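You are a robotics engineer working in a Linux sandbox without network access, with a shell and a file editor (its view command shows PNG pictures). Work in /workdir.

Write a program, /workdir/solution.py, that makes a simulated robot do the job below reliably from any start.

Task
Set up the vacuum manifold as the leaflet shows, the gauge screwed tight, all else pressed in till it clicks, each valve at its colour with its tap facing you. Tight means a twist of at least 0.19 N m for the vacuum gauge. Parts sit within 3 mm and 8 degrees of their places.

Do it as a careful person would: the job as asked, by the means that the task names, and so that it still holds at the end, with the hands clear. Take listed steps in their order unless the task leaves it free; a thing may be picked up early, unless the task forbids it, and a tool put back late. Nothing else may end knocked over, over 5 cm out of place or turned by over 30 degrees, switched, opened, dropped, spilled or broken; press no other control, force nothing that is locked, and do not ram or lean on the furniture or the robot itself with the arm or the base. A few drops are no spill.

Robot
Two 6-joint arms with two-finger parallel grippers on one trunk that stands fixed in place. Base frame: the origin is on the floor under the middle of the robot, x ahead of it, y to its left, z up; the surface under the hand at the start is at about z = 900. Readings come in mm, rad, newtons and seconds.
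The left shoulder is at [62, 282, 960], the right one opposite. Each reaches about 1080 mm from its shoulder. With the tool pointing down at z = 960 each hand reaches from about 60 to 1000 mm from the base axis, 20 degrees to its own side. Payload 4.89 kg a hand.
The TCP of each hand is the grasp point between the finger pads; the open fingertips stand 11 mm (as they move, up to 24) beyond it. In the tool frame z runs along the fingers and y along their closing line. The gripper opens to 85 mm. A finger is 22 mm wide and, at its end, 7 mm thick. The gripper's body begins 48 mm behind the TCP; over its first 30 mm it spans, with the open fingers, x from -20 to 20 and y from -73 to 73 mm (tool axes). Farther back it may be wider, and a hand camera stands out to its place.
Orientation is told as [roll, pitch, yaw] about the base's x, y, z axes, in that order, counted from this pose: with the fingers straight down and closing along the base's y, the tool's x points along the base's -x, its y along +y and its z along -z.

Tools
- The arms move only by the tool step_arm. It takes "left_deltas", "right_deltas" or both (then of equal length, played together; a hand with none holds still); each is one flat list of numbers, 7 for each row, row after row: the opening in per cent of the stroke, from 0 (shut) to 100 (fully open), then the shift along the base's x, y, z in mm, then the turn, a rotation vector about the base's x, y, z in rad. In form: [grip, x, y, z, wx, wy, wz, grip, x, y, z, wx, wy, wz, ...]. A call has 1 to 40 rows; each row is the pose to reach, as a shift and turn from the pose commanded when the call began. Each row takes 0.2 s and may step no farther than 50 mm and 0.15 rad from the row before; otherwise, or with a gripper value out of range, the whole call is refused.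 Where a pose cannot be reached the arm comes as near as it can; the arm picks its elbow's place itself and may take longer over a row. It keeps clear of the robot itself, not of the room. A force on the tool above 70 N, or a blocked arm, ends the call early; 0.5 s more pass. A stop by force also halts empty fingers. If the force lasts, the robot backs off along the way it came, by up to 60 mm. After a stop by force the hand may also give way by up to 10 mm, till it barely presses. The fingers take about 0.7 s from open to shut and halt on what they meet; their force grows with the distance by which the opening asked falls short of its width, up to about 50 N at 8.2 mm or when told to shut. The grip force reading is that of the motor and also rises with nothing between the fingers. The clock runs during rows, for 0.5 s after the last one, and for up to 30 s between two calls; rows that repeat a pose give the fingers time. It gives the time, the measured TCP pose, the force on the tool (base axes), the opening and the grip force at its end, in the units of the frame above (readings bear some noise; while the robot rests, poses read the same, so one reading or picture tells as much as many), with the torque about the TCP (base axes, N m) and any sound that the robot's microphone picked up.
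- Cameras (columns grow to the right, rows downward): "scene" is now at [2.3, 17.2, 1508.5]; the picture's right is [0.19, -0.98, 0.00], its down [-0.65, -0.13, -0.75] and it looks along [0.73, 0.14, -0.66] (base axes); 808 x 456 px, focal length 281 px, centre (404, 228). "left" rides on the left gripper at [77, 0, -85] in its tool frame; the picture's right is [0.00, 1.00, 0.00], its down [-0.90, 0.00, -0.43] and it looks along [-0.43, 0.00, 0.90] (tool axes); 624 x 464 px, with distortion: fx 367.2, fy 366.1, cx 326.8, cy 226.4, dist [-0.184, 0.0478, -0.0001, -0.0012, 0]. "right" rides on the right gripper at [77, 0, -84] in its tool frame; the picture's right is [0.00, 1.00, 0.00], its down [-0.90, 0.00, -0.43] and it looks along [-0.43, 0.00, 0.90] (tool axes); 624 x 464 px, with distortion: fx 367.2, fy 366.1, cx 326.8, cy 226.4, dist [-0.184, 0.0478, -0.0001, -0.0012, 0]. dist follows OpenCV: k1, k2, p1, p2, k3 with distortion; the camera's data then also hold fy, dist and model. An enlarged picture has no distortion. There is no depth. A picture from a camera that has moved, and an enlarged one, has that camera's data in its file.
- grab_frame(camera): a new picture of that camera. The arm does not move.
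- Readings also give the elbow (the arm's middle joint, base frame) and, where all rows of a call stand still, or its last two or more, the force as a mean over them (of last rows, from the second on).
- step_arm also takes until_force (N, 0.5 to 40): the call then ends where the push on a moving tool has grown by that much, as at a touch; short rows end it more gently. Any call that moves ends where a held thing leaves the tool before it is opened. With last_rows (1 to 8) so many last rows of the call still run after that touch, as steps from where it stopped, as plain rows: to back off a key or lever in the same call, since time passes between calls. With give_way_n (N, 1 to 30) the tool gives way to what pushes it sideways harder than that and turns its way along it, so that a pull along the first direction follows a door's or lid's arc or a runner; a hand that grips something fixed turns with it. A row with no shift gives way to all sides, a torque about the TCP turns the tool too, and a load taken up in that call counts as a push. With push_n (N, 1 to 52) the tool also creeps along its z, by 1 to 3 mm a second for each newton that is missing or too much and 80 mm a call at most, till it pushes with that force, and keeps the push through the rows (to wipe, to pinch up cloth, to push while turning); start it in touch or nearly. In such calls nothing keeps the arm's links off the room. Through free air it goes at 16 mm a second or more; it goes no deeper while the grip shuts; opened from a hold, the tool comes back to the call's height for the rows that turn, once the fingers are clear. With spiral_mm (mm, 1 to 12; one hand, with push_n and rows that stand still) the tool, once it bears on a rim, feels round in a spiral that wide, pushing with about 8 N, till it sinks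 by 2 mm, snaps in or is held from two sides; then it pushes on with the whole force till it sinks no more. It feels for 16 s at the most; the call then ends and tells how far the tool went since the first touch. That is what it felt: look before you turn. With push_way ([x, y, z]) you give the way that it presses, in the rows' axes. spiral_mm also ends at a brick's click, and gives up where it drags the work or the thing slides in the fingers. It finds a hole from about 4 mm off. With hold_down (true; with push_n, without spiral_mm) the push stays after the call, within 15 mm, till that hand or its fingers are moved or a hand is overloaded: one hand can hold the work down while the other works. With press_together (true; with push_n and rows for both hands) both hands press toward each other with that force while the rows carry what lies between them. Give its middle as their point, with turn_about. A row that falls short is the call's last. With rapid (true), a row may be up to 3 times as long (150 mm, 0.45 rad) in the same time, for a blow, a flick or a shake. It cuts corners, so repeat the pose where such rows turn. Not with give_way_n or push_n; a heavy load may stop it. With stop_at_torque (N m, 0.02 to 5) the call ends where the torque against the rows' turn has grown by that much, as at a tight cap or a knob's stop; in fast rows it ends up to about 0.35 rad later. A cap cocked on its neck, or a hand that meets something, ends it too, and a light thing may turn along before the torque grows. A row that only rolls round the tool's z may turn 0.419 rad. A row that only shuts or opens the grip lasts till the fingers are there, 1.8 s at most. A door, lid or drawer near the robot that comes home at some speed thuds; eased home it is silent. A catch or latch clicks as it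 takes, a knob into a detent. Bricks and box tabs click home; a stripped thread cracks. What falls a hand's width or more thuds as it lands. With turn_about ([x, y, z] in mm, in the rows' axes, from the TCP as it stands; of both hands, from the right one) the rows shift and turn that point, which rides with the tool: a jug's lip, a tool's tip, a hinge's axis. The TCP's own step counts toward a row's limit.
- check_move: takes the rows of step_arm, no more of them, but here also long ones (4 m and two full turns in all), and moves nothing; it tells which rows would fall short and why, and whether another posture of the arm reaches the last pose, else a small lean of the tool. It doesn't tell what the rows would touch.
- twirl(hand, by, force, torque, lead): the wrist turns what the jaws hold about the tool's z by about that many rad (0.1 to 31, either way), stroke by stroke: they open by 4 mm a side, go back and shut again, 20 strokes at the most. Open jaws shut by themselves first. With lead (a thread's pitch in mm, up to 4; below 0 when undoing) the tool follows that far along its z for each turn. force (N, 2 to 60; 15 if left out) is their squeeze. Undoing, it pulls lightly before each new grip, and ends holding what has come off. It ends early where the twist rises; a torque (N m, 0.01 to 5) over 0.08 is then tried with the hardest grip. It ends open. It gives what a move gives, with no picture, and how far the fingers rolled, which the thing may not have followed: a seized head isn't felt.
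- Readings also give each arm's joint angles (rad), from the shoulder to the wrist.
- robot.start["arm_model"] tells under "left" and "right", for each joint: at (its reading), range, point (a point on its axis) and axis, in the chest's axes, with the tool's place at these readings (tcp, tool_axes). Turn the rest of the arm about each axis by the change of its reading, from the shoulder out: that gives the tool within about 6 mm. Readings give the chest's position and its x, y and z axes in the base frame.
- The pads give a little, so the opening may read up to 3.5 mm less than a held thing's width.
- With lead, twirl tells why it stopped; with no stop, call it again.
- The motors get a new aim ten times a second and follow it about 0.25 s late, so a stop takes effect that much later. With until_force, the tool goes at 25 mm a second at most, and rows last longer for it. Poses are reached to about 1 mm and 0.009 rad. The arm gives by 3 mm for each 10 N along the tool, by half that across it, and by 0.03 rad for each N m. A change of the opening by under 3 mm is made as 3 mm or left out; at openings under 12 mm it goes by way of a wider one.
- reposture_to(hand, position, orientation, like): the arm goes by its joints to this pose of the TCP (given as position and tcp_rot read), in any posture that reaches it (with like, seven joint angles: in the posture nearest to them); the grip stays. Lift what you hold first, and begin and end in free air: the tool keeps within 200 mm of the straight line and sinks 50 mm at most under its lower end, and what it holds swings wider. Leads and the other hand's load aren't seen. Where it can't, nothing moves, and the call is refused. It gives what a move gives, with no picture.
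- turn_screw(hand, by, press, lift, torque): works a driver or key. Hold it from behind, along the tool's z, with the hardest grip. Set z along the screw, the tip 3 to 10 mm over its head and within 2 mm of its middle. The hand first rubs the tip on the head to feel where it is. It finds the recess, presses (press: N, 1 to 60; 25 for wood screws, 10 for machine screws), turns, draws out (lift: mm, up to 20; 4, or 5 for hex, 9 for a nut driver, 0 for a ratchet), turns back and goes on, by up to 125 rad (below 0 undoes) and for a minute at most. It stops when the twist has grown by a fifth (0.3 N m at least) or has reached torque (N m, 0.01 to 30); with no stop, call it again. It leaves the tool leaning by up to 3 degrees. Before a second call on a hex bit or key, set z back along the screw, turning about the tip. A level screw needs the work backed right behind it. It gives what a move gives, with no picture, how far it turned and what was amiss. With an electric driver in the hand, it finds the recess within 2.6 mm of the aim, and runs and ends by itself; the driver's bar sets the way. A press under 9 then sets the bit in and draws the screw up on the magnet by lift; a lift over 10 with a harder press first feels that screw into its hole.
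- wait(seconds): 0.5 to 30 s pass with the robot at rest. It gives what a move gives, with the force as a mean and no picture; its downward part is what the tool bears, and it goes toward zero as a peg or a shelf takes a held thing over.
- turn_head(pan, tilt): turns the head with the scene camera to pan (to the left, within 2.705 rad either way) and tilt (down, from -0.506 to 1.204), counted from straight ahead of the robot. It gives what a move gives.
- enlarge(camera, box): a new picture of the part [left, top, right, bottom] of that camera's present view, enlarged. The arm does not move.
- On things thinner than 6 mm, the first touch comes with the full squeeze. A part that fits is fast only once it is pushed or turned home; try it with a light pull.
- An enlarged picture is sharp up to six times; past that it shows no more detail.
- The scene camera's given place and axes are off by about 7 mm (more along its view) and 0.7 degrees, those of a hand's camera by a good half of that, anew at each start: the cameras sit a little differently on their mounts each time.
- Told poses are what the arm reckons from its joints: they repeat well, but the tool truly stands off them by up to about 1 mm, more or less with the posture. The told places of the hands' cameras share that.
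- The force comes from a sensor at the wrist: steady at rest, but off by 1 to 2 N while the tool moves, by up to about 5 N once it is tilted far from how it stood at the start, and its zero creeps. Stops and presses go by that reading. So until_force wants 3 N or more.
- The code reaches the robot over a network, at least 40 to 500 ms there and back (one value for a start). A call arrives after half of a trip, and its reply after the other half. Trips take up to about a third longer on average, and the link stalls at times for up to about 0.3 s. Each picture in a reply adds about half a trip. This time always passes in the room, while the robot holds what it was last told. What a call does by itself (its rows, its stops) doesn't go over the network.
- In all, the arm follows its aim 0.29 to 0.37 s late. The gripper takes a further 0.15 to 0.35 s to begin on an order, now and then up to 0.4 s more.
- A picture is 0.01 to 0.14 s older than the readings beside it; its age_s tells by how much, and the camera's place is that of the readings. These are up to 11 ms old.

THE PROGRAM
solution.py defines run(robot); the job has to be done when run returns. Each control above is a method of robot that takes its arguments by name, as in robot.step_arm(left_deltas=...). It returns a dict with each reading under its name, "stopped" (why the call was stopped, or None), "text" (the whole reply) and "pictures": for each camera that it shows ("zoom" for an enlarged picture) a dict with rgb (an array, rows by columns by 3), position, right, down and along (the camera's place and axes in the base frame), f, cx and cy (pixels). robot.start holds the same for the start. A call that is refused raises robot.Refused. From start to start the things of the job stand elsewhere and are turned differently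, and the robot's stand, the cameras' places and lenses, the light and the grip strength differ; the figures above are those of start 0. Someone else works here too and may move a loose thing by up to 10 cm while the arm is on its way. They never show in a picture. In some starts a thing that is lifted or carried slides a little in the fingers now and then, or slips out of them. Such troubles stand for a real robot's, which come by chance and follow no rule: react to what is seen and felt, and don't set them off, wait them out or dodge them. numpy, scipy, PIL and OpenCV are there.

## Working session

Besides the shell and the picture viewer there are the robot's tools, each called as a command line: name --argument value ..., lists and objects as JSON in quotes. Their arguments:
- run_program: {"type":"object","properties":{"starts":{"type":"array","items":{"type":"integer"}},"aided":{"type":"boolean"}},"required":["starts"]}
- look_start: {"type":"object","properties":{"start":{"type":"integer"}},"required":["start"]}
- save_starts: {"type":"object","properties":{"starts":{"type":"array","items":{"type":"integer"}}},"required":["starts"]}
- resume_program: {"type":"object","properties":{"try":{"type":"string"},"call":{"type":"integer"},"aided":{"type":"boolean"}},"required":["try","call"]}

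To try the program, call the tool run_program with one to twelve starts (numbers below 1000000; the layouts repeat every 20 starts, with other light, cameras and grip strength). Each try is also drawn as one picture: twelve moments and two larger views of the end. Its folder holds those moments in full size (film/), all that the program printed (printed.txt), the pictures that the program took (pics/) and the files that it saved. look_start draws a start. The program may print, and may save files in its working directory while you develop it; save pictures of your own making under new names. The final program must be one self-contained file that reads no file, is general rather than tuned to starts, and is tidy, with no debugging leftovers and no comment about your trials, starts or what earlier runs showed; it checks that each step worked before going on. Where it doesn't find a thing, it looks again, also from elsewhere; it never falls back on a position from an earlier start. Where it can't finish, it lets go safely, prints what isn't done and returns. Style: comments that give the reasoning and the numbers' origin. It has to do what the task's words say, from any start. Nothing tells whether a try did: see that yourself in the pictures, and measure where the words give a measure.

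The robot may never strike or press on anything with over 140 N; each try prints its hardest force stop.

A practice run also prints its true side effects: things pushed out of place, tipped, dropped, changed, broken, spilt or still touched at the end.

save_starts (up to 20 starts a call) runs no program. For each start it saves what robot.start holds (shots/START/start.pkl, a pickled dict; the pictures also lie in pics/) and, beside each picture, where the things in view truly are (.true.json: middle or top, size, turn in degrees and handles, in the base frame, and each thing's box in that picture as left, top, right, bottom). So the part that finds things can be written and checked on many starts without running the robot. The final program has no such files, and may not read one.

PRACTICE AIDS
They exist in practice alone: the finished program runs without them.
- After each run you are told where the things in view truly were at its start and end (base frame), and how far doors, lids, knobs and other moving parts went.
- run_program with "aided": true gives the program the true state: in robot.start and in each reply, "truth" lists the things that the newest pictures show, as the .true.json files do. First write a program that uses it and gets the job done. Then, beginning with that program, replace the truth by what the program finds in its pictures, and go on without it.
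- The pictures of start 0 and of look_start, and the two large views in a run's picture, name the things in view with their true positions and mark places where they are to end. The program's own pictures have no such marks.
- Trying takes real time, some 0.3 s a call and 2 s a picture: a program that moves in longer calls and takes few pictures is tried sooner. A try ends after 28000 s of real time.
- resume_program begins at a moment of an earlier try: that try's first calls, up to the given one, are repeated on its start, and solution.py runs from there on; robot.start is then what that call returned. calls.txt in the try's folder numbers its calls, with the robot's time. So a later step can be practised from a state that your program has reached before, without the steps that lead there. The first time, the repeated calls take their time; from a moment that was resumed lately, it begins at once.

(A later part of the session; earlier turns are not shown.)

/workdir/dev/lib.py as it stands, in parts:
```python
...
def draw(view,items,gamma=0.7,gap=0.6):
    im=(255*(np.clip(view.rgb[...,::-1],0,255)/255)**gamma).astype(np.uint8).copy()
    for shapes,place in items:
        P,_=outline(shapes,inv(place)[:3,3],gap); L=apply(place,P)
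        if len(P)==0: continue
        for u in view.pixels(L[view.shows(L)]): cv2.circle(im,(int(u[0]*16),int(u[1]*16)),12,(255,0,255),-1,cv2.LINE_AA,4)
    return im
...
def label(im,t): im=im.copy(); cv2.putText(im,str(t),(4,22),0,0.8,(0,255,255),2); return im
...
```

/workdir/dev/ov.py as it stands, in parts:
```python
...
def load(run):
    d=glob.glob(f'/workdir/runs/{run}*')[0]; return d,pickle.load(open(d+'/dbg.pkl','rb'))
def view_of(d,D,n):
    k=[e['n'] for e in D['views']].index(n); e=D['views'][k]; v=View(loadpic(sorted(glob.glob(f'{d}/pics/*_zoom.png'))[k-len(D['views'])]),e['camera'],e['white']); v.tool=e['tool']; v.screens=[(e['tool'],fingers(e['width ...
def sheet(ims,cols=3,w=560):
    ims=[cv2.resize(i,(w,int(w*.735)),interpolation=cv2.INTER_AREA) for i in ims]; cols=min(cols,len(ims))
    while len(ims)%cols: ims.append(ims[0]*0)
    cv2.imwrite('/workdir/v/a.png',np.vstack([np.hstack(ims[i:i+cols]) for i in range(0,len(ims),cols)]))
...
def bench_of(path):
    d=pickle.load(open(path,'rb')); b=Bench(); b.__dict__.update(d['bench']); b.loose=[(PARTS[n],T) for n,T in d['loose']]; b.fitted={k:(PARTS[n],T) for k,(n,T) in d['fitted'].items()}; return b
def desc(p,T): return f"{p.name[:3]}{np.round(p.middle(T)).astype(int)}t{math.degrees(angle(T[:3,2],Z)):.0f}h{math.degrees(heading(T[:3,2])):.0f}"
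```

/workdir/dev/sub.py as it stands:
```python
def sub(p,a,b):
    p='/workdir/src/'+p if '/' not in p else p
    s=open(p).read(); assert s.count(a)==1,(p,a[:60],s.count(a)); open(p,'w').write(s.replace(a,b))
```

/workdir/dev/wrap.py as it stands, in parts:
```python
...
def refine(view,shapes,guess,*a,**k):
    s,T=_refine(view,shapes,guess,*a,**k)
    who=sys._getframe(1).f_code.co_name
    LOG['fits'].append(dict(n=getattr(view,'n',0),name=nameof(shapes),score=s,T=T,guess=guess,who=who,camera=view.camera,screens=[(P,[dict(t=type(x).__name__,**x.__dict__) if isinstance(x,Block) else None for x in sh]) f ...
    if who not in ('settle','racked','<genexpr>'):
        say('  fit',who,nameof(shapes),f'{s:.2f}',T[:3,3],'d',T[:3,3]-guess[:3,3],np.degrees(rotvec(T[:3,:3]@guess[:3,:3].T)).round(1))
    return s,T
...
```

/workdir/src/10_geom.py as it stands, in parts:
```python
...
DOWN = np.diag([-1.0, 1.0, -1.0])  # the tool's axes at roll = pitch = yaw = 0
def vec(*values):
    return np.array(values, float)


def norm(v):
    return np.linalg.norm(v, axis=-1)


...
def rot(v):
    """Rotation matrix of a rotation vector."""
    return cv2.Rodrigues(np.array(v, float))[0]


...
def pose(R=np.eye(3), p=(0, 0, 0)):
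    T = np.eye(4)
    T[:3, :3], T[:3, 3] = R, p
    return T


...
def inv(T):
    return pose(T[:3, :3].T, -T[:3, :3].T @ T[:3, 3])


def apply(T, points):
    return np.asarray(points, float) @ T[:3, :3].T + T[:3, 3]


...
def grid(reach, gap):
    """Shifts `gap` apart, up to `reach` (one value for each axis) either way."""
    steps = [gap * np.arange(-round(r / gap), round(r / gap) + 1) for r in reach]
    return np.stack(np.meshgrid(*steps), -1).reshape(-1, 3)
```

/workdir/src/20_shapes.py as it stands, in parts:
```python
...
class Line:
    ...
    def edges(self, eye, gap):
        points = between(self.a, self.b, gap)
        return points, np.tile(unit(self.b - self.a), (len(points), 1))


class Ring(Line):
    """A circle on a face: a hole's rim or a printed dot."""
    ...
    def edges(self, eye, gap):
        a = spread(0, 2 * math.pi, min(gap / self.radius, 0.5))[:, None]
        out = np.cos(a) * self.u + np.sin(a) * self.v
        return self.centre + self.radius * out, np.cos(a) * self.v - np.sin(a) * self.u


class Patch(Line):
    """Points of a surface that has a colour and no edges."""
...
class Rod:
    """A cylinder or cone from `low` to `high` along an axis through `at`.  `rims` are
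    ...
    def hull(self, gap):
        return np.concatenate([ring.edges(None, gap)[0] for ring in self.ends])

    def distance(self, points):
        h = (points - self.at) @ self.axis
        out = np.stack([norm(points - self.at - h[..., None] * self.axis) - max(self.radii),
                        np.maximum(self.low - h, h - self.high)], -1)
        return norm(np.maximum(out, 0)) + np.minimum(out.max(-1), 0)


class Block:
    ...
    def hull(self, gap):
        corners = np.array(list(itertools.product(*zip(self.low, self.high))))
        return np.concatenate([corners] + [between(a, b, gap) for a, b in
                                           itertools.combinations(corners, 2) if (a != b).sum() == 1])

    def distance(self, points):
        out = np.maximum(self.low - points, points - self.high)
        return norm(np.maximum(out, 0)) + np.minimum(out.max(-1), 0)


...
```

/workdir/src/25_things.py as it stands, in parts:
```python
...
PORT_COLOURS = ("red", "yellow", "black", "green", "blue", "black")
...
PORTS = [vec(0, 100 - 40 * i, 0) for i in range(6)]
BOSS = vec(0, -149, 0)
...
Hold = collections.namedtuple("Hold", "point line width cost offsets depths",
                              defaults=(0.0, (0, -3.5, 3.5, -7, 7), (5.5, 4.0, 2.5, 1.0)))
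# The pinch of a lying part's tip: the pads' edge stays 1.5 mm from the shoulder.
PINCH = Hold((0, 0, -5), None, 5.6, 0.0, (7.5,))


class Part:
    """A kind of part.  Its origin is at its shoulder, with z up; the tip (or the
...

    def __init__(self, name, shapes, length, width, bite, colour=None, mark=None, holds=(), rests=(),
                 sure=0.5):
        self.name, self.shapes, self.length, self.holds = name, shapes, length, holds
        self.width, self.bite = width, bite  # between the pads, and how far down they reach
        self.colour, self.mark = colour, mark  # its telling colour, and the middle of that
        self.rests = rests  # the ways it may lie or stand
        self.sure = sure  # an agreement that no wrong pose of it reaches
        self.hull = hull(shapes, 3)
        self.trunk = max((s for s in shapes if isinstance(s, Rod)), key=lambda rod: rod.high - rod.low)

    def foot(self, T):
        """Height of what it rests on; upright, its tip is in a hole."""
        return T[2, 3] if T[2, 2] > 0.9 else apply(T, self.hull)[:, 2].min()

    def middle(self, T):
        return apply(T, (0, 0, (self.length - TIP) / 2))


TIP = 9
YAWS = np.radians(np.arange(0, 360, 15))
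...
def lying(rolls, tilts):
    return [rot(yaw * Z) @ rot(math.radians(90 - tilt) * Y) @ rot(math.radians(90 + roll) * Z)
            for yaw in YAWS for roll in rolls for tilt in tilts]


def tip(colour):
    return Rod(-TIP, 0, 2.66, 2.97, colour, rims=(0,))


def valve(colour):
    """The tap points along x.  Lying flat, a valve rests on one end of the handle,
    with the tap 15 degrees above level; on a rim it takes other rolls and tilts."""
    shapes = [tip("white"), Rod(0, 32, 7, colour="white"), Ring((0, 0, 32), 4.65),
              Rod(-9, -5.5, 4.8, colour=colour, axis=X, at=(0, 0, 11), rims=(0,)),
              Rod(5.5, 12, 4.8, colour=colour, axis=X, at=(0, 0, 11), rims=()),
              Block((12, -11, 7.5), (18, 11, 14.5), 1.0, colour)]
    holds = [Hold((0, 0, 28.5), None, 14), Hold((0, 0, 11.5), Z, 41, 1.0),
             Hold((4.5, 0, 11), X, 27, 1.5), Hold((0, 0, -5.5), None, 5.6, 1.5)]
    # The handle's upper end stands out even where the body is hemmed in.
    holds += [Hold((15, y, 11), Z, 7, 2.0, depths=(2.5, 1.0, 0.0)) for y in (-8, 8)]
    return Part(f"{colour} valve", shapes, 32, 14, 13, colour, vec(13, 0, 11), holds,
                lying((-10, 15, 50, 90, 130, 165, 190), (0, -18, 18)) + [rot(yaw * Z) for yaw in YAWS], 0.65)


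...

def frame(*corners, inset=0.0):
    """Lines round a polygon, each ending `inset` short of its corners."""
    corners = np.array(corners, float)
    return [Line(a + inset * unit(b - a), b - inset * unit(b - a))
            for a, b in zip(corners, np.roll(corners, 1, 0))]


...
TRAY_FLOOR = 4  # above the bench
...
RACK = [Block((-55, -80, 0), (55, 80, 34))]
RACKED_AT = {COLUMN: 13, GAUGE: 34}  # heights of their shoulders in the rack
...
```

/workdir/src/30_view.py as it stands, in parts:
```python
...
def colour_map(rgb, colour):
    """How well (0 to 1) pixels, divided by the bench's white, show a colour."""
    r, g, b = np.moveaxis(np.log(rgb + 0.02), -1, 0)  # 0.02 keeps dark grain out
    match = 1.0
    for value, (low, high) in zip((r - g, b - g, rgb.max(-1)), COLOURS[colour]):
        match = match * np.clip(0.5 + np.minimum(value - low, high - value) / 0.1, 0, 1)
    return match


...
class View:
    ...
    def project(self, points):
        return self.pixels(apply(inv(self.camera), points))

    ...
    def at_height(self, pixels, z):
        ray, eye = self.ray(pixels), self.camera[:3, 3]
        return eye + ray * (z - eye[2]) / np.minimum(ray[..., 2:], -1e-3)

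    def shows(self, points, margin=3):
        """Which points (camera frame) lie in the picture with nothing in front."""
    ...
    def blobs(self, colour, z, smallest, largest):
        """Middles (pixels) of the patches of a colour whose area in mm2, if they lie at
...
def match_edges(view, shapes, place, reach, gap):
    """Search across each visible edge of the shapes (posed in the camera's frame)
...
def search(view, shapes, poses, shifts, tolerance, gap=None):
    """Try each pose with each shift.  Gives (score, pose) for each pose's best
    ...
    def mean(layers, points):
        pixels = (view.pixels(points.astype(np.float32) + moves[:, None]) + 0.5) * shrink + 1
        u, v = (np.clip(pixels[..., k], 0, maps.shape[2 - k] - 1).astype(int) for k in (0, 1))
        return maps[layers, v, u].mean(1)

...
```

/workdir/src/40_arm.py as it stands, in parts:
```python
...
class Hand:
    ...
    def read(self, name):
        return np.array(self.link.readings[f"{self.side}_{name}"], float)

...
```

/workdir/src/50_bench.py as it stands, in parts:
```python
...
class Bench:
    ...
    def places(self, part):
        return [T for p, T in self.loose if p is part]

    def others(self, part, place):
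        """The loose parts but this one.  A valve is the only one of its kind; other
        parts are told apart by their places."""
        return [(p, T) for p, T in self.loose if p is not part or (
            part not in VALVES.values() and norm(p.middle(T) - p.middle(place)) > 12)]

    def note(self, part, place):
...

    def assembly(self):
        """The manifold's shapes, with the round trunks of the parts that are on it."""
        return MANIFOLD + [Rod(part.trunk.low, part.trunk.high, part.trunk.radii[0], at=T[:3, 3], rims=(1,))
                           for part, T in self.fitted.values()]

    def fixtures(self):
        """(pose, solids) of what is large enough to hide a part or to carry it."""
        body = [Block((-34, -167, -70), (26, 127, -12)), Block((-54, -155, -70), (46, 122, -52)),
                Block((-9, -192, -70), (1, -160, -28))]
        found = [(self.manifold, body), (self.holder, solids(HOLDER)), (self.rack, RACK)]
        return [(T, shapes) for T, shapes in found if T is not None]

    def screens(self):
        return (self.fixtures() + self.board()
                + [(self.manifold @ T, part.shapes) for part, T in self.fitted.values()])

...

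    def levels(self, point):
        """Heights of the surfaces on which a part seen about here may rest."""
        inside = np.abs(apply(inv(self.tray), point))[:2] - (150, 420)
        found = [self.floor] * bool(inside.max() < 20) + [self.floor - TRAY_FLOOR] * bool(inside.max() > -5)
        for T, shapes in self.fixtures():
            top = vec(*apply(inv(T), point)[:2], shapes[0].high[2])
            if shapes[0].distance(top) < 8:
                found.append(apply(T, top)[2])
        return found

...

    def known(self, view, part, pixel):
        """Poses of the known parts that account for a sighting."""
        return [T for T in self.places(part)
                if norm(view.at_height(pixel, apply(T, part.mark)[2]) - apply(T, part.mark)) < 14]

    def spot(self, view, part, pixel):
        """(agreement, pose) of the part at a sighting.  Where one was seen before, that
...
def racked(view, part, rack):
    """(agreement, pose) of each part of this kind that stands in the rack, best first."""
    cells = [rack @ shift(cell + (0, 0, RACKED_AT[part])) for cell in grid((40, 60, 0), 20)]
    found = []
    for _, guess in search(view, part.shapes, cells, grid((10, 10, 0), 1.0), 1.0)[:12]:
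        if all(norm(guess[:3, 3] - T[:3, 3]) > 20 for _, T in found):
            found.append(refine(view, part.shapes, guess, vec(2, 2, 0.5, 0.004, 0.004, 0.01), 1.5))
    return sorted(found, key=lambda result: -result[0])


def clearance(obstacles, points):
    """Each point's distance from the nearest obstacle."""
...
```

View /workdir/v/a.png

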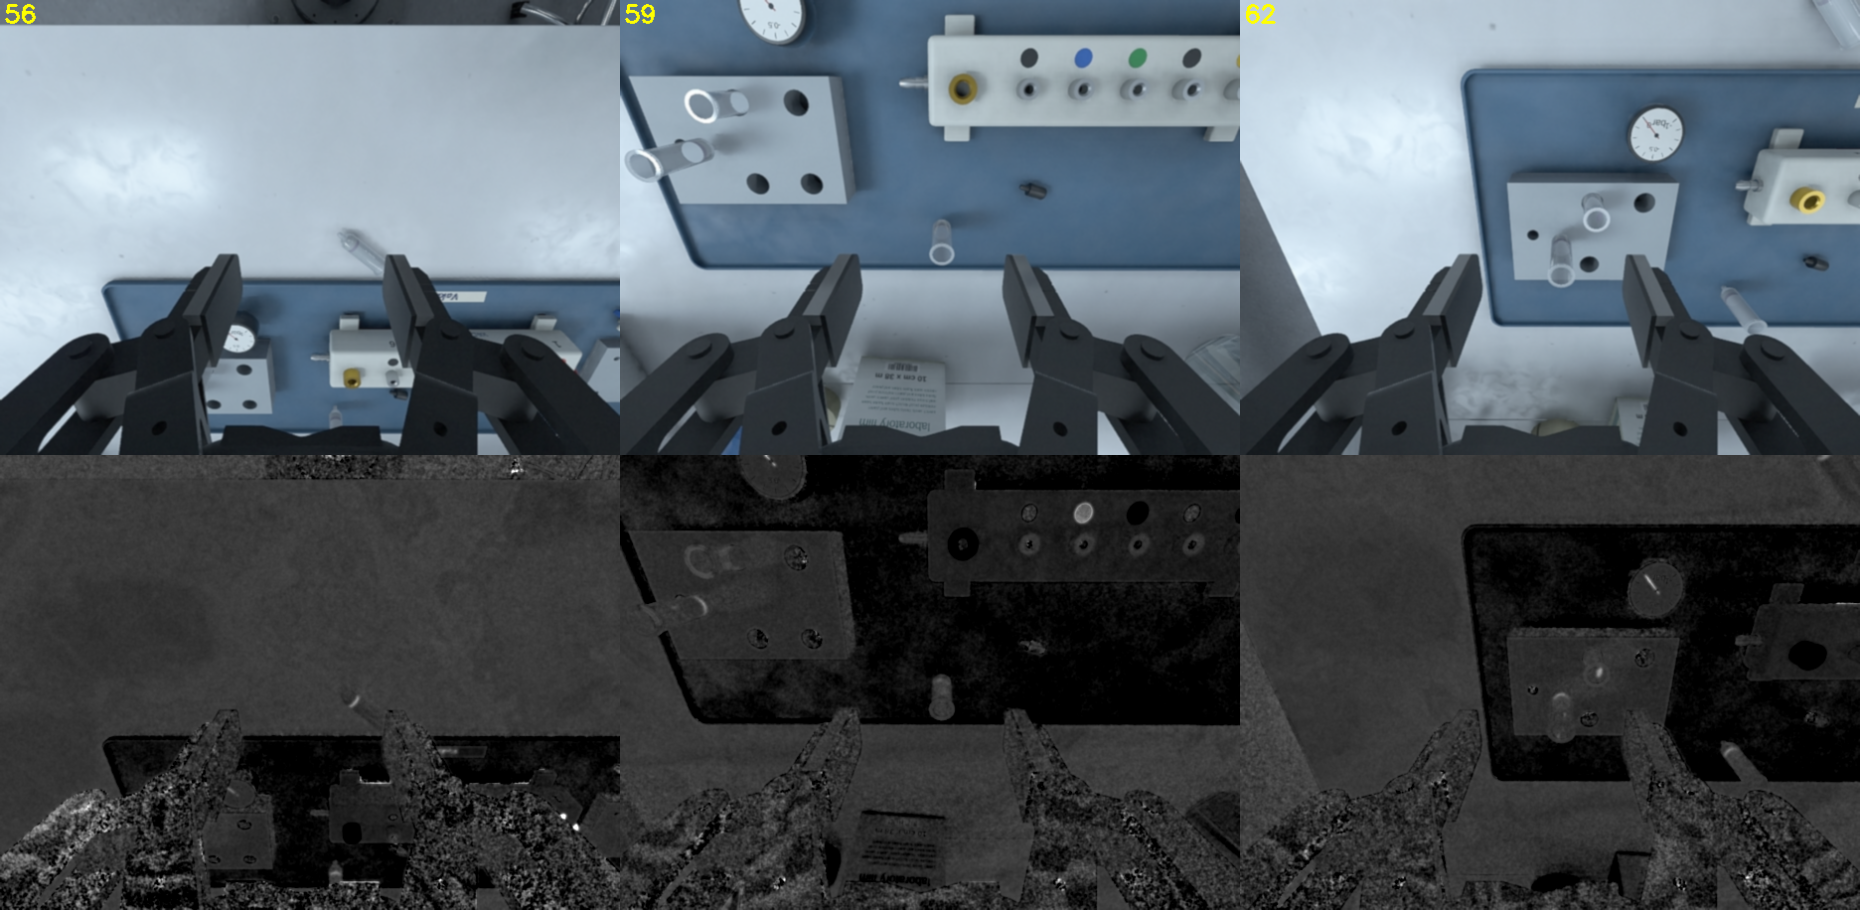

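```bash
cd /workdir && cp -r src /tmp/src_021 && cat > /tmp/e.py <<'EOF'
exec(open('/workdir/dev/sub.py').read())
T='25_things.py'
sub(T,'''# The pinch of a lying part's tip: the pads' edge stays 1.5 mm from the shoulder.
PINCH = Hold((0, 0, -5), None, 5.6, 0.0, (7.5,))
''','''# The pinch of a lying part's tip: the pads' edge stays 1.5 mm from the shoulder.
TIP_PINCH = Hold((0, 0, -5), None, 5.6, 0.0, (7.5,))
''')
sub(T,'''    def __init__(self, name, shapes, length, width, bite, colour=None, mark=None, holds=(), rests=(),
                 sure=0.5):
        self.name, self.shapes, self.length, self.holds = name, shapes, length, holds
        self.width, self.bite = width, bite  # between the pads, and how far down they reach
        self.colour, self.mark = colour, mark  # its telling colour, and the middle of that
        self.rests = rests  # the ways it may lie or stand
''','''    def __init__(self, name, shapes, length, width, bite, colour, mark, pinch, holds, rests, sure):
        self.name, self.shapes, self.length = name, shapes, length
        self.width, self.bite = width, bite  # held round its top: the width, and how far down
        self.colour, self.mark = colour, mark  # its telling colour if any, and the middle of that
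        self.pinch, self.holds = pinch, holds  # a hold that leaves its top free, and any others
        self.rests = rests  # the ways it may lie or stand
''')
sub(T,'''        """Height of what it rests on; upright, its tip is in a hole."""
        return T[2, 3] if T[2, 2] > 0.9 else apply(T, self.hull)[:, 2].min()
''','''        """Height of its lowest point."""
        return apply(T, self.hull)[:, 2].min()
''')
s=open('/workdir/src/'+T).read()
a=s.index('    return Part(f"{colour} valve"'); b=s.index('def frame(')
s=s[:a]+'''    rests = lying((-10, 15, 50, 90, 130, 165, 190), (0, -18, 18)) + [rot(yaw * Z) for yaw in YAWS]
    return Part(f"{colour} valve", shapes, length=32, width=14, bite=13, colour=colour,
                mark=vec(13, 0, 11), pinch=TIP_PINCH, holds=holds, rests=rests, sure=0.65)


VALVES = {colour: valve(colour) for colour in PORT_COLOURS if colour != "black"}
ON_END = [np.eye(3), DOWN]
STOPPER = Part(
    "stopper", [tip("black"), Rod(0, 16, 6.9, colour="black"), Rod(16, 18, 6.9, 5.5, rims=(1,))],
    length=18, width=13.8, bite=11, colour="black", mark=vec(0, 0, 7), pinch=TIP_PINCH,
    holds=[Hold((0, 0, 8), None, 13.8), Hold((0, 0, 4.5), Z, 27, 1.0), Hold((0, 0, -5.5), None, 5.6, 1.5)]
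    # Corner to corner: the pads' friction holds it up to 35 degrees askew.
    + [Hold((1.3 * side, 0, 4.5), rot(side * skew * Y) @ Z, width, 1.0 + 2 * skew)
       for side in (-1, 1) for skew, width in ((0.3, 28.1), (0.6, 26.8))],
    rests=lying((0,), (0, -20, 20)) + ON_END, sure=0.58)
# Clear plastic, through which the two edges of its filter show.  The thin lip round
# its mouth is seen, but the pads shut on the tube as if it weren't there.
COLUMN = Part(
    "column", [tip(None), Rod(0, 5, 6, 9.5, rims=(0,)), Rod(5, 60, 9.5, rims=(0,), clear=2),
               Ring((0, 0, 12), 8.3), Ring((0, 0, 16), 8.3),
               Ring((0, 0, 58), 11.2), Ring((0, 0, 60), 11.2), Ring((0, 0, 60), 8.3)],
    length=60, width=18.4, bite=22, colour=None, mark=vec(0, 0, 25), pinch=Hold((0, 0, 14), None, 18.4),
    holds=[Hold((0, 0, z), None, 18.4, 0.01 * abs(z - 32)) for z in (12, 32, 54)],
    rests=lying((0,), (0, -25, 25)) + ON_END, sure=0.55)
# Toppled, it rests on the rims of its stem and case, 39 degrees above level, or on its side.
GAUGE = Part(
    "gauge", [Rod(-TIP, 11.8, 6.5, rims=(0,)), Rod(11.8, 33.6, 23.5), Ring((0, 0, 33.8), 21.2, "white")],
    length=34, width=47.6, bite=18, colour=None, mark=vec(0, 0, 23),
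    pinch=Hold((0, 0, -2), None, 14, 0.0, (0,)), holds=[Hold((0, 0, 24), None, 47.6)],
    rests=lying((15,), (0, 39)) + ON_END, sure=0.6)
KIT = {GAUGE: 1, STOPPER: 2, COLUMN: 4, **dict.fromkeys(VALVES.values(), 1)}  # how many of each


'''+s[b:]
open('/workdir/src/'+T,'w').write(s)

B='50_bench.py'
sub(B,'''        """The loose parts but this one.  A valve is the only one of its kind; other
        parts are told apart by their places."""
        return [(p, T) for p, T in self.loose if p is not part or (
            part not in VALVES.values() and norm(p.middle(T) - p.middle(place)) > 12)]
''','''        """The loose parts but this one; those of one kind are told apart by their places."""
        return [(p, T) for p, T in self.loose
                if p is not part or KIT[part] > 1 and norm(p.middle(T) - p.middle(place)) > 12]
''')
sub(B,'''    def assembly(self):''','''    def in_rack(self, part, place):
        if part not in RACKED_AT or self.rack is None or place[2, 2] < 0.9:
            return False
        x, y, z = apply(inv(self.rack), place[:3, 3])
        return RACK[0].distance(vec(x, y, 17)) < 0 and abs(z - RACKED_AT[part]) < 4

    def assembly(self):''')
s=open('/workdir/src/'+B).read()
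a=s.index('    def levels(self'); b=s.index('    def known(self')
s=s[:a]+'''    def levels(self, point, R):
        """Heights at which a part seen about here, and turned like this, may have its
        lowest point: on a surface or, upright, in one of the holder's holes."""
        inside = (np.abs(apply(inv(self.tray), point))[:2] - (150, 420)).max()
        found = [self.floor] * bool(inside < 20) + [self.floor - TRAY_FLOOR] * bool(inside > -5)
        for T, shapes in self.fixtures():
            top = vec(*apply(inv(T), point)[:2], shapes[0].high[2])
            if shapes[0].distance(top) < 8:
                height = apply(T, top)[2]
                found += [height] + [height - TIP] * bool(T is self.holder and R[2, 2] > 0.9)
        return found

    def within_bounds(self, point):
        """Whether a point is on the open bench, short of the shelf."""
        x, y, _ = apply(inv(self.tray), point)
        return -400 < x < 215 and abs(y) < 650

    def plausible(self, view, part, place):
        """Whether a part would show fairly whole there, and not be inside a fixture, have
        its tip in the bench, or lean so steeply that it would fall."""
        body = apply(place, part.hull[part.hull[:, 2] >= 0])
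        return (clearance(self.fixtures(), body).min() > -4 and not 0.75 < abs(place[2, 2]) < 0.97
                and apply(place, -TIP * Z)[2] > self.floor - TRAY_FLOOR - 1
                and view.shows(apply(inv(view.camera), body)).mean() > 0.55)

    def resting(self, view, part, pixel):
        """The poses in which a part may rest with its mark at a pixel."""
        point = view.at_height(pixel, self.floor + 12)
        return [pose(R, view.at_height(pixel, height + (R @ part.mark)[2] - part.foot(pose(R))) - R @ part.mark)
                for R in part.rests for height in self.levels(point, R)]

    def guesses(self, view, part, pixel):
        """Rough poses, best first, of a part that was sighted at a pixel."""
        ranked = search(view, part.shapes, self.resting(view, part, pixel), grid((6, 6, 0), 1.2), 1.2)
        return (T for score, T in ranked if score > 0.15 and self.plausible(view, part, T))

    def settle(self, view, part, guess):
        """Fit a part to a view, knowing that it rests on something."""
        height = min(self.levels(part.middle(guess), guess), key=lambda z: abs(z - part.foot(guess)))
        score, place = refine(view, part.shapes, guess, vec(4, 4, 4, 0.2, 0.2, 0.2), 2.5,
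                              belief=lambda T: [(part.foot(T) - height) / 0.3])
        return score * self.plausible(view, part, place), place

    def sightings(self, view, part):
        """Pixels at which a loose part of this kind may show."""
        return self.colour_sightings(view, part) if part.colour else self.outline_sightings(view, part)

    def colour_sightings(self, view, part):
        """Patches of its telling colour, but for the manifold's own holes, dots and parts."""
        taken = [T[:3, 3] + (0, 0, 10) for _, T in self.fitted.values()]
        taken += [BOSS] + PORTS + [p + (-21, 0, -12) for p in PORTS]
        for pixel in view.blobs(part.colour, self.floor, 30, 900):
            point = view.at_height(pixel, self.floor + 12)
            if self.within_bounds(point) and all(
                    norm(view.at_height(pixel, p[2]) - p) > 11 for p in apply(self.manifold, taken)):
                tops = [view.at_height(pixel, z + 12) for z in self.levels(point, DOWN)]
                if view.shows(apply(inv(view.camera), tops)).any():
                    yield pixel

    def outline_sightings(self, view, part):
        """The three places at which its outline fits best, out of all the bench in view."""
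        cells = apply(self.tray, grid((420, 660, 0), 60))
        pixels = [pixel for cell, pixel in zip(cells, view.project(cells)) if self.within_bounds(cell)
                  and np.all(np.abs(pixel - view.centre) < 0.6 * view.size)]
        poses = [T for pixel in pixels for T in self.resting(view, part, pixel)]
        marks = []
        for score, T in search(view, part.shapes, poses, grid((32, 32, 0), 2), 2) if poses else ():
            if score < 0.2 or len(marks) == 3:
                break
            mark = apply(T, part.mark)
            if all(norm(mark - other) > 35 for other in marks) and self.plausible(view, part, T):
                marks.append(mark)
        return [view.project(mark) for mark in marks]

'''+s[b:]
open('/workdir/src/'+B,'w').write(s)
sub(B,'''        if all(norm(guess[:3, 3] - T[:3, 3]) > 20 for _, T in found):
''','''        # A few edges that peep out beside a finger would match anything.
        top = apply(inv(view.camera) @ guess, part.trunk.ends[1].edges(None, 3)[0])
        if view.shows(top).mean() > 0.5 and all(norm(guess[:3, 3] - T[:3, 3]) > 20 for _, T in found):
''')
EOF
python3 /tmp/e.py && cat > dev/t_drop.py <<'EOF'
import sys; sys.argv=['x']
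exec(open('/workdir/dev/ov.py').read())
d,D=load('021_start0'); b=bench_of(d+'/s1.pkl'); b.loose=[]; ims=[]
for n in (53,56,59,62,54,57,63):
    v=view_of(d,D,n); v.screens+=b.screens(); it=[]
    for part in (COLUMN,GAUGE):
        t=time.time(); P=b.sightings(v,part); t1=time.time()-t; R=[b.spot(v,part,p) for p in P]
        print(n,part.name,f'{t1:.1f}s {time.time()-t-t1:.1f}s',[(v.at_height(p,b.floor+12)[:2].round().tolist(),round(s,2),T is not None and desc(part,T)) for p,(s,T) in zip(P,R)])
        it+=[(part.shapes,inv(v.camera)@T) for s,T in R if s>.25]
    ims.append(label(draw(v,it,gap=2),n))
sheet(ims[:6],3,620)
EOF
python3 dev/t_drop.py
```

```text
53 column 47.9s 1.1s [([774.0, -275.0], np.float64(0.37), 'col[ 757 -262  927]t116h-48'), ([556.0, 118.0], np.float64(0.38), 'col[552 112 925]t110h180'), ([792.0, -257.0], np.float64(0.31), 'col[ 792 -264  914]t88h-19')]
53 gauge 29.5s 0.9s [([782.0, -272.0], np.float64(0.41), 'gau[ 767 -282  927]t89h67'), ([569.0, -142.0], np.float64(0.55), 'gau[ 570 -141  926]t178h-142'), ([648.0, -99.0], np.float64(0.64), 'gau[644 -88 930]t96h-90')]
56 column 42.5s 1.2s [([622.0, 69.0], np.float64(0.28), 'col[572  57 962]t91h80'), ([601.0, 10.0], np.float64(0.0), 'col[577   8 934]t133h-50'), ([520.0, 126.0], np.float64(0.47), 'col[508 118 926]t113h71')]
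56 gauge 28.8s 1.0s [([590.0, -155.0], np.float64(0.53), 'gau[ 558 -141  926]t4h29'), ([558.0, 31.0], np.float64(0.24), 'gau[539  28 928]t91h1'), ([608.0, -156.0], np.float64(0.44), 'gau[ 599 -153  929]t95h167')]
59 column 33.5s 1.2s [([611.0, -0.0], np.float64(0.5), 'col[611  -5 987]t178h36'), ([760.0, -19.0], np.float64(0.69), 'col[747 -19 938]t0h-151'), ([623.0, -141.0], np.float64(0.23), 'col[ 618 -120  955]t63h104')]
59 gauge 21.6s 0.9s [([633.0, -272.0], np.float64(0.63), 'gau[ 626 -224  956]t46h-90'), ([592.0, -143.0], np.float64(0.65), 'gau[ 581 -136  928]t91h-0'), ([792.0, -4.0], np.float64(0.59), 'gau[772  -2 924]t55h0')]
62 column 39.6s 1.1s [([742.0, -137.0], np.float64(0.23), 'col[ 734 -134  920]t71h95'), ([673.0, -166.0], np.float64(0.29), 'col[ 650 -175  956]t61h-151'), ([743.0, -279.0], np.float64(0.34), 'col[ 736 -271  919]t73h-90')]
62 gauge 26.6s 0.7s [([563.0, -134.0], np.float64(0.54), 'gau[ 559 -141  926]t2h165'), ([657.0, -282.0], np.float64(0.71), 'gau[ 640 -273  927]t79h-90'), ([789.0, -123.0], 0.0, False)]
54 column 6.4s 0.8s [([465.0, -42.0], np.float64(0.16), 'col[466 -37 917]t66h-3'), ([510.0, -40.0], np.float64(0.23), 'col[512 -33 910]t90h90')]
54 gauge 4.3s 0.0s []
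57 column 1.9s 1.3s [([469.0, -10.0], np.float64(0.09), 'col[466  -6 924]t117h-166'), ([491.0, 9.0], np.float64(0.15), 'col[483   9 917]t65h-117'), ([490.0, -40.0], np.float64(0.11), 'col[477 -34 923]t116h73')]
57 gauge 1.2s 0.5s [([480.0, -13.0], np.float64(0.37), 'gau[465  -7 919]t54h1'), ([436.0, 10.0], np.float64(0.09), 'gau[428  17 919]t53h-34')]
63 column 11.1s 0.2s [([569.0, -144.0], 0.0, False)]
63 gauge 7.5s 0.3s [([561.0, -122.0], np.float64(0.34), 'gau[ 569 -128  924]t46h-135')]
```

View /workdir/v/a.png

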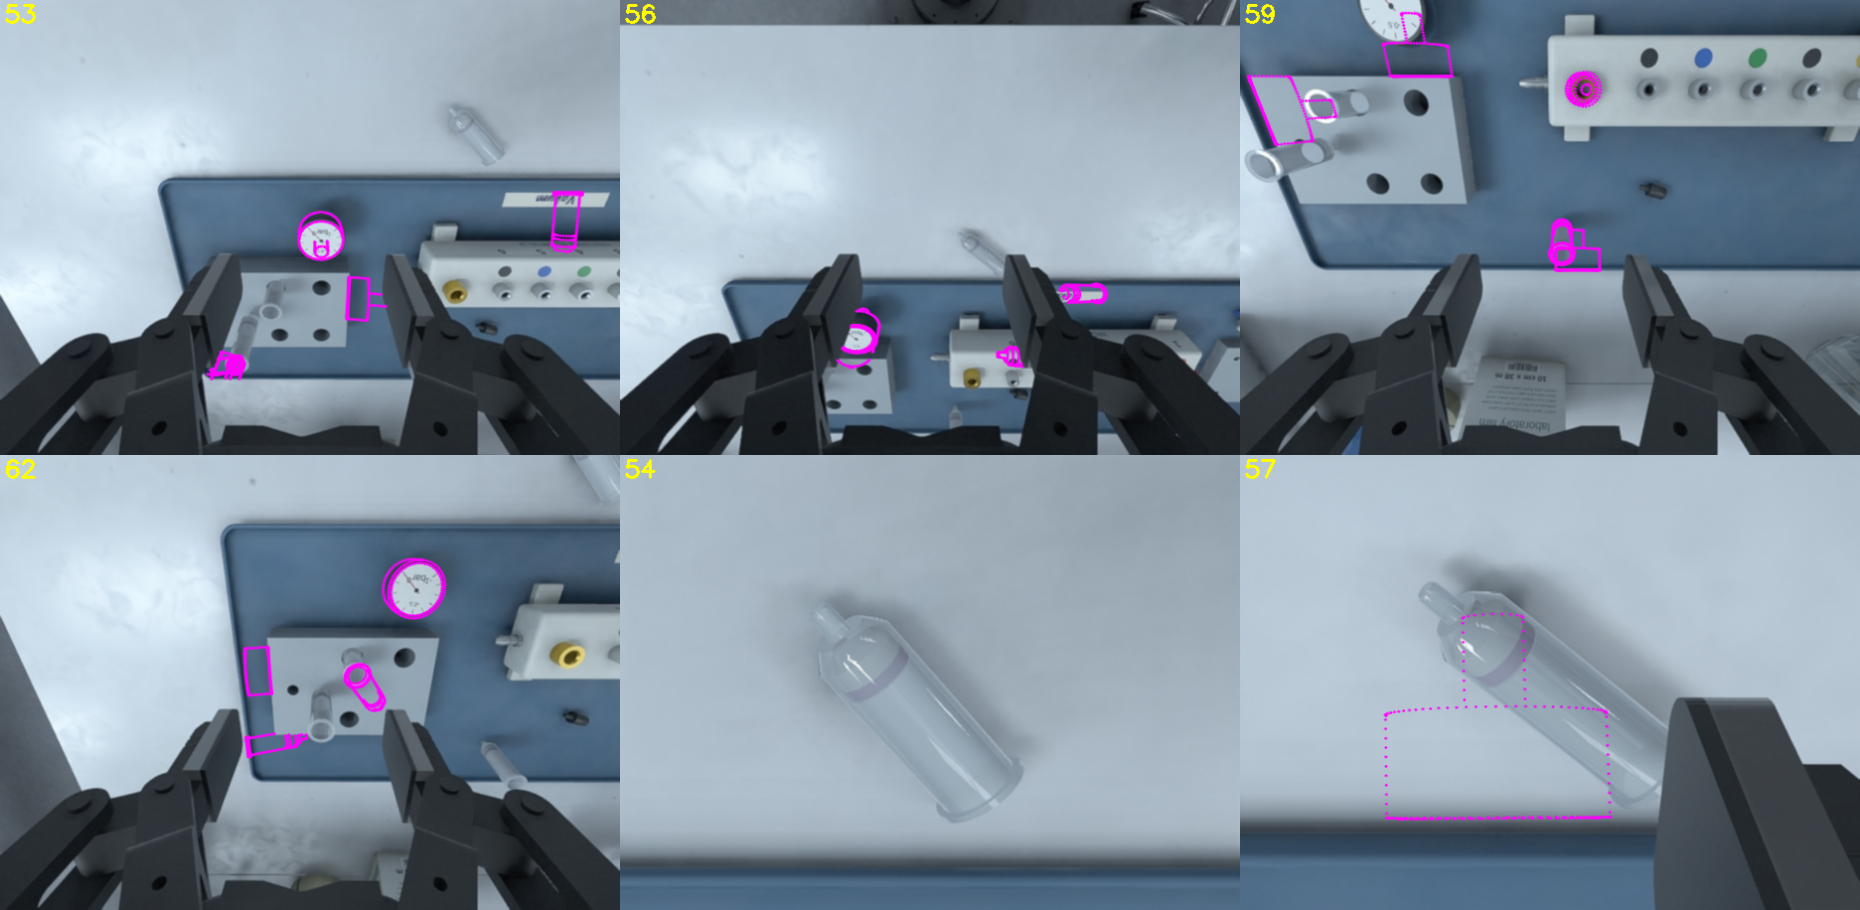

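```bash
cd /workdir && cat > /tmp/e.py <<'EOF'
exec(open('/workdir/dev/sub.py').read())
T='25_things.py'; B='50_bench.py'; V='30_view.py'
sub(T,'''colour=None, mark=vec(0, 0, 25), pinch=Hold((0, 0, 14), None, 18.4),''','''colour="mauve", mark=vec(0, 0, 14), pinch=Hold((0, 0, 14), None, 18.4),''')
sub(T,'''rests=lying((0,), (0, -25, 25)) + ON_END, sure=0.55)''','''rests=lying((0,), (0, -25, 25)) + ON_END, sure=0.55, patch=(12, 400))''')
sub(T,'''Rod(11.8, 33.6, 23.5), Ring((0, 0, 33.8), 21.2, "white")],
    length=34, width=47.6, bite=18, colour=None,''','''Rod(11.8, 33.6, 23.5), Ring((0, 0, 33.8), 21.2, "white"),
              Patch(Ring((0, 0, 23), 23.5).edges(None, 8)[0], "black")],
    length=34, width=47.6, bite=18, colour="black",''')
sub(T,'''rests=lying((15,), (0, 39)) + ON_END, sure=0.6)''','''rests=lying((15,), (0, 39)) + ON_END, sure=0.6, patch=(300, 4000))''')
sub(T,'''holds, rests, sure):''','''holds, rests, sure,
                 patch=(30, 900)):''')
sub(T,'''its telling colour if any, and the middle of that
''','''its telling colour, and the middle of that
        self.patch = patch  # the least and most of that colour that shows, in mm2
''')
s=open('/workdir/src/'+B).read()
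a=s.index('    def sightings(self'); b=s.index('    def known(self')
s=s[:a]+'''    def sightings(self, view, part):
        """Pixels at which the telling colour of a loose part shows on the bench.  The
        manifold's own holes, dots and parts don't count."""
        taken = [apply(T, p.mark) for p, T in self.fitted.values()]
        taken += [BOSS] + PORTS + [p + (-21, 0, -12) for p in PORTS]
        for pixel in view.blobs(part.colour, self.floor, *part.patch):
            point = view.at_height(pixel, self.floor + 12)
            if self.within_bounds(point) and all(
                    norm(view.at_height(pixel, p[2]) - p) > 11 for p in apply(self.manifold, taken)):
                tops = [view.at_height(pixel, z + 12) for z in self.levels(point, DOWN)]
                if view.shows(apply(inv(view.camera), tops)).any():
                    yield pixel

'''+s[b:]
open('/workdir/src/'+B,'w').write(s)
sub(B,'''        ranked = search(view, part.shapes, self.resting(view, part, pixel), grid((6, 6, 0), 1.2), 1.2)
''','''        reach = 0.45 * part.width  # how far the patch's middle may be from the mark
        ranked = search(view, part.shapes, self.resting(view, part, pixel), grid((reach, reach, 0), 1.2), 1.2)
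''')
sub(B,'''- apply(T, part.mark)) < 14]''','''- apply(T, part.mark)) < 14 + part.width / 4]''') if 0 else None
sub(V,'''    "tray": ''','''    "mauve": ((-0.2, 0.3), (-0.1, 0.35), (0.25, 9)),
    "tray": ''')
sub(V,'''    match = 1.0
''','''    # Seen through plastic, mauve is so faint that only its lack of green tells it.
    match = np.clip((r + b - 2 * g) / 0.09, 0, 1) if colour == "mauve" else 1.0
''')
EOF
python3 /tmp/e.py && sed -i 's/for n in (53,56,59,62,54,57,63)/for n in (53,56,59,62,54,57,63,60)/; s/round(s,2)/round(float(s),2)/' dev/t_drop.py && python3 dev/t_drop.py
```

```text
53 column 0.0s 4.1s []
53 gauge 0.0s 2.6s []
56 column 0.0s 1.3s []
56 gauge 0.0s 1.0s []
59 column 0.0s 0.5s []
59 gauge 0.0s 1.3s []
62 column 0.0s 1.8s []
62 gauge 0.0s 1.9s []
54 column 0.0s 0.4s []
54 gauge 0.0s 1.3s []
57 column 0.0s 0.4s []
57 gauge 0.0s 0.0s []
63 column 0.0s 0.6s []
63 gauge 0.0s 2.4s []
60 column 0.0s 0.0s []
60 gauge 0.0s 0.0s []
```

View /workdir/v/a.png

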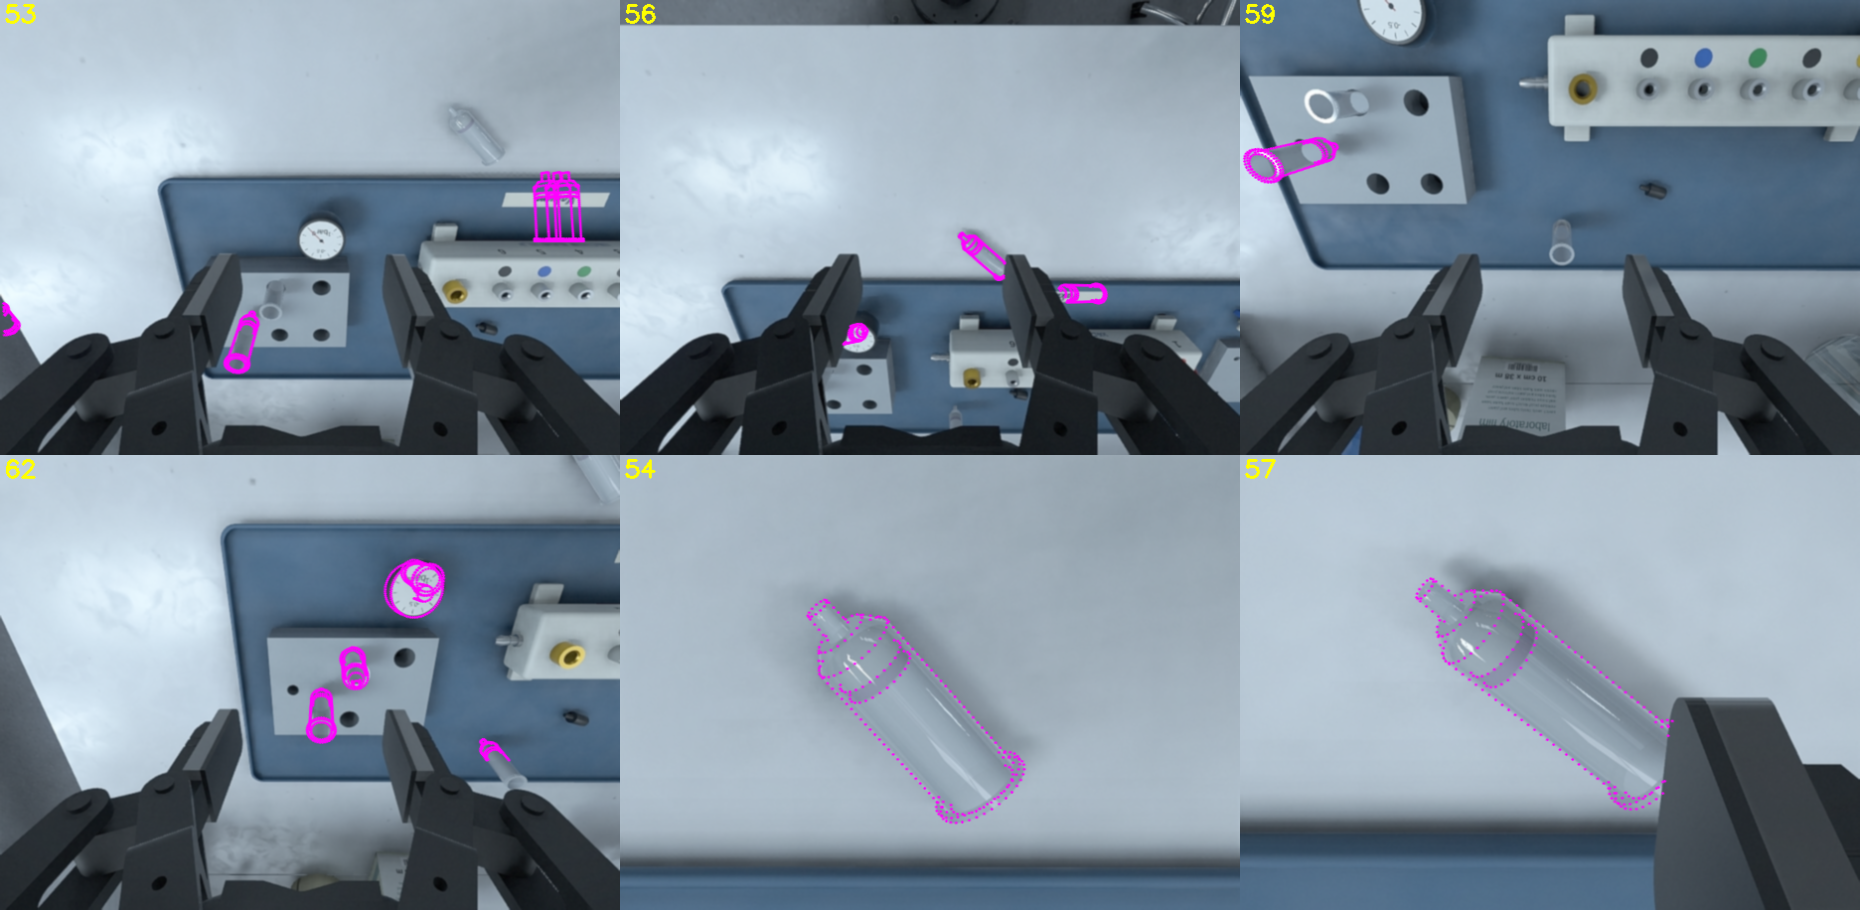

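```bash
cd /workdir && sed -i 's/P=b.sightings(v,part);/P=list(b.sightings(v,part));/' dev/t_drop.py && python3 dev/t_drop.py | cut -c1-420; python3 - <<'EOF'
import sys; sys.argv=['x']
exec(open('/workdir/dev/ov.py').read())
d,D=load('021_start0'); v=view_of(d,D,54); b=bench_of(d+'/s1.pkl'); b.loose=[]
s,T=b.spot(v,COLUMN,next(b.sightings(v,COLUMN))); place=inv(v.camera)@T
p,n,f,st,sc=match_edges(v,COLUMN.shapes,place,.6,1.0); miss=((v.pixels(apply(place,p))-f)*n).sum(1)*sc
r=norm(p[:,:2]); z=p[:,2]
for nm,m in dict(tip=z<-.01,sh=(z>=-.01)&(z<5.01),side=(z>5.01)&(r>9.4)&(r<9.6),band=(r<8.4)&(z>11)&(z<17),lip=z>57.9).items(): print(nm,m.sum(),st[m].mean().round(2),np.abs(miss[m]).mean().round(2))
print(s,sc)
EOF
```

```text
53 column 0.0s 4.2s [([525.0, 94.0], 0.38, 'col[531  88 923]t61h0'), ([695.0, -233.0], 0.55, 'col[ 659 -220  971]t1h171'), ([455.0, -6.0], 0.23, 'col[470  -5 917]t66h17'), ([567.0, -147.0], 0.21, 'col[ 569 -155  938]t4h-106'), ([526.0, 116.0], 0.38, 'col[531 108 923]t61h0'), ([524.0, 109.0], 0.37, 'col[531 100 923]t61h1'), ([697.0, -534.0], 0.26, 'col[ 693 -544  916]t69h154'), ([680.0, -534.0], 0.0, False), ([718.0, 
53 gauge 0.0s 2.6s [([577.0, 90.0], 0.03, 'gau[536  62 932]t105h9'), ([502.0, -95.0], 0.0, False)]
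56 column 0.0s 1.3s [([452.0, -4.0], 0.26, 'col[465   6 910]t87h47'), ([520.0, 107.0], 0.48, 'col[509 117 925]t110h73'), ([585.0, -159.0], 0.28, 'col[ 571 -153  927]t115h-48')]
56 gauge 0.0s 1.0s [([654.0, -111.0], 0.22, 'gau[ 603 -112  956]t50h-70')]
59 column 0.0s 0.6s [([665.0, -248.0], 0.6, 'col[ 658 -221  971]t0h-130')]
59 gauge 0.0s 1.4s [([652.0, -112.0], 0.14, 'gau[ 626 -128  963]t96h90')]
62 column 0.0s 2.1s [([648.0, -179.0], 0.42, 'col[ 619 -192  972]t173h27'), ([752.0, -17.0], 0.56, 'col[747 -19 938]t1h37'), ([556.0, -138.0], 0.38, 'col[ 546 -139  939]t3h-79'), ([675.0, -221.0], 0.57, 'col[ 659 -220  971]t1h-180')]
62 gauge 0.0s 2.2s [([572.0, 1.0], 0.0, 'gau[601 -10 928]t93h177'), ([560.0, -137.0], 0.39, 'gau[ 562 -134  927]t176h-31')]
54 column 0.0s 0.4s [([454.0, -6.0], 0.41, 'col[461   3 909]t90h49')]
54 gauge 0.0s 1.4s [([502.0, 19.0], 0.14, 'gau[481   1 919]t48h-119')]
57 column 0.0s 0.4s [([452.0, -4.0], 0.49, 'col[462   4 909]t90h49')]
57 gauge 0.0s 0.0s []
63 column 0.0s 0.7s [([461.0, -14.0], 0.0, 'col[478 -11 916]t69h16'), ([555.0, -138.0], 0.33, 'col[ 540 -135  914]t88h180')]
63 gauge 0.0s 2.5s [([573.0, 6.0], 0.0, 'gau[556  -3 929]t93h-0'), ([506.0, -37.0], 0.1, 'gau[488 -35 919]t53h-104')]
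60 column 0.0s 0.0s []
60 gauge 0.0s 0.0s []
tip 35 0.29 0.31
sh 93 0.35 0.36
side 110 0.77 0.19
band 66 0.59 0.25
lip 143 0.45 0.25
0.409828260991308 0.2554952392325879
```

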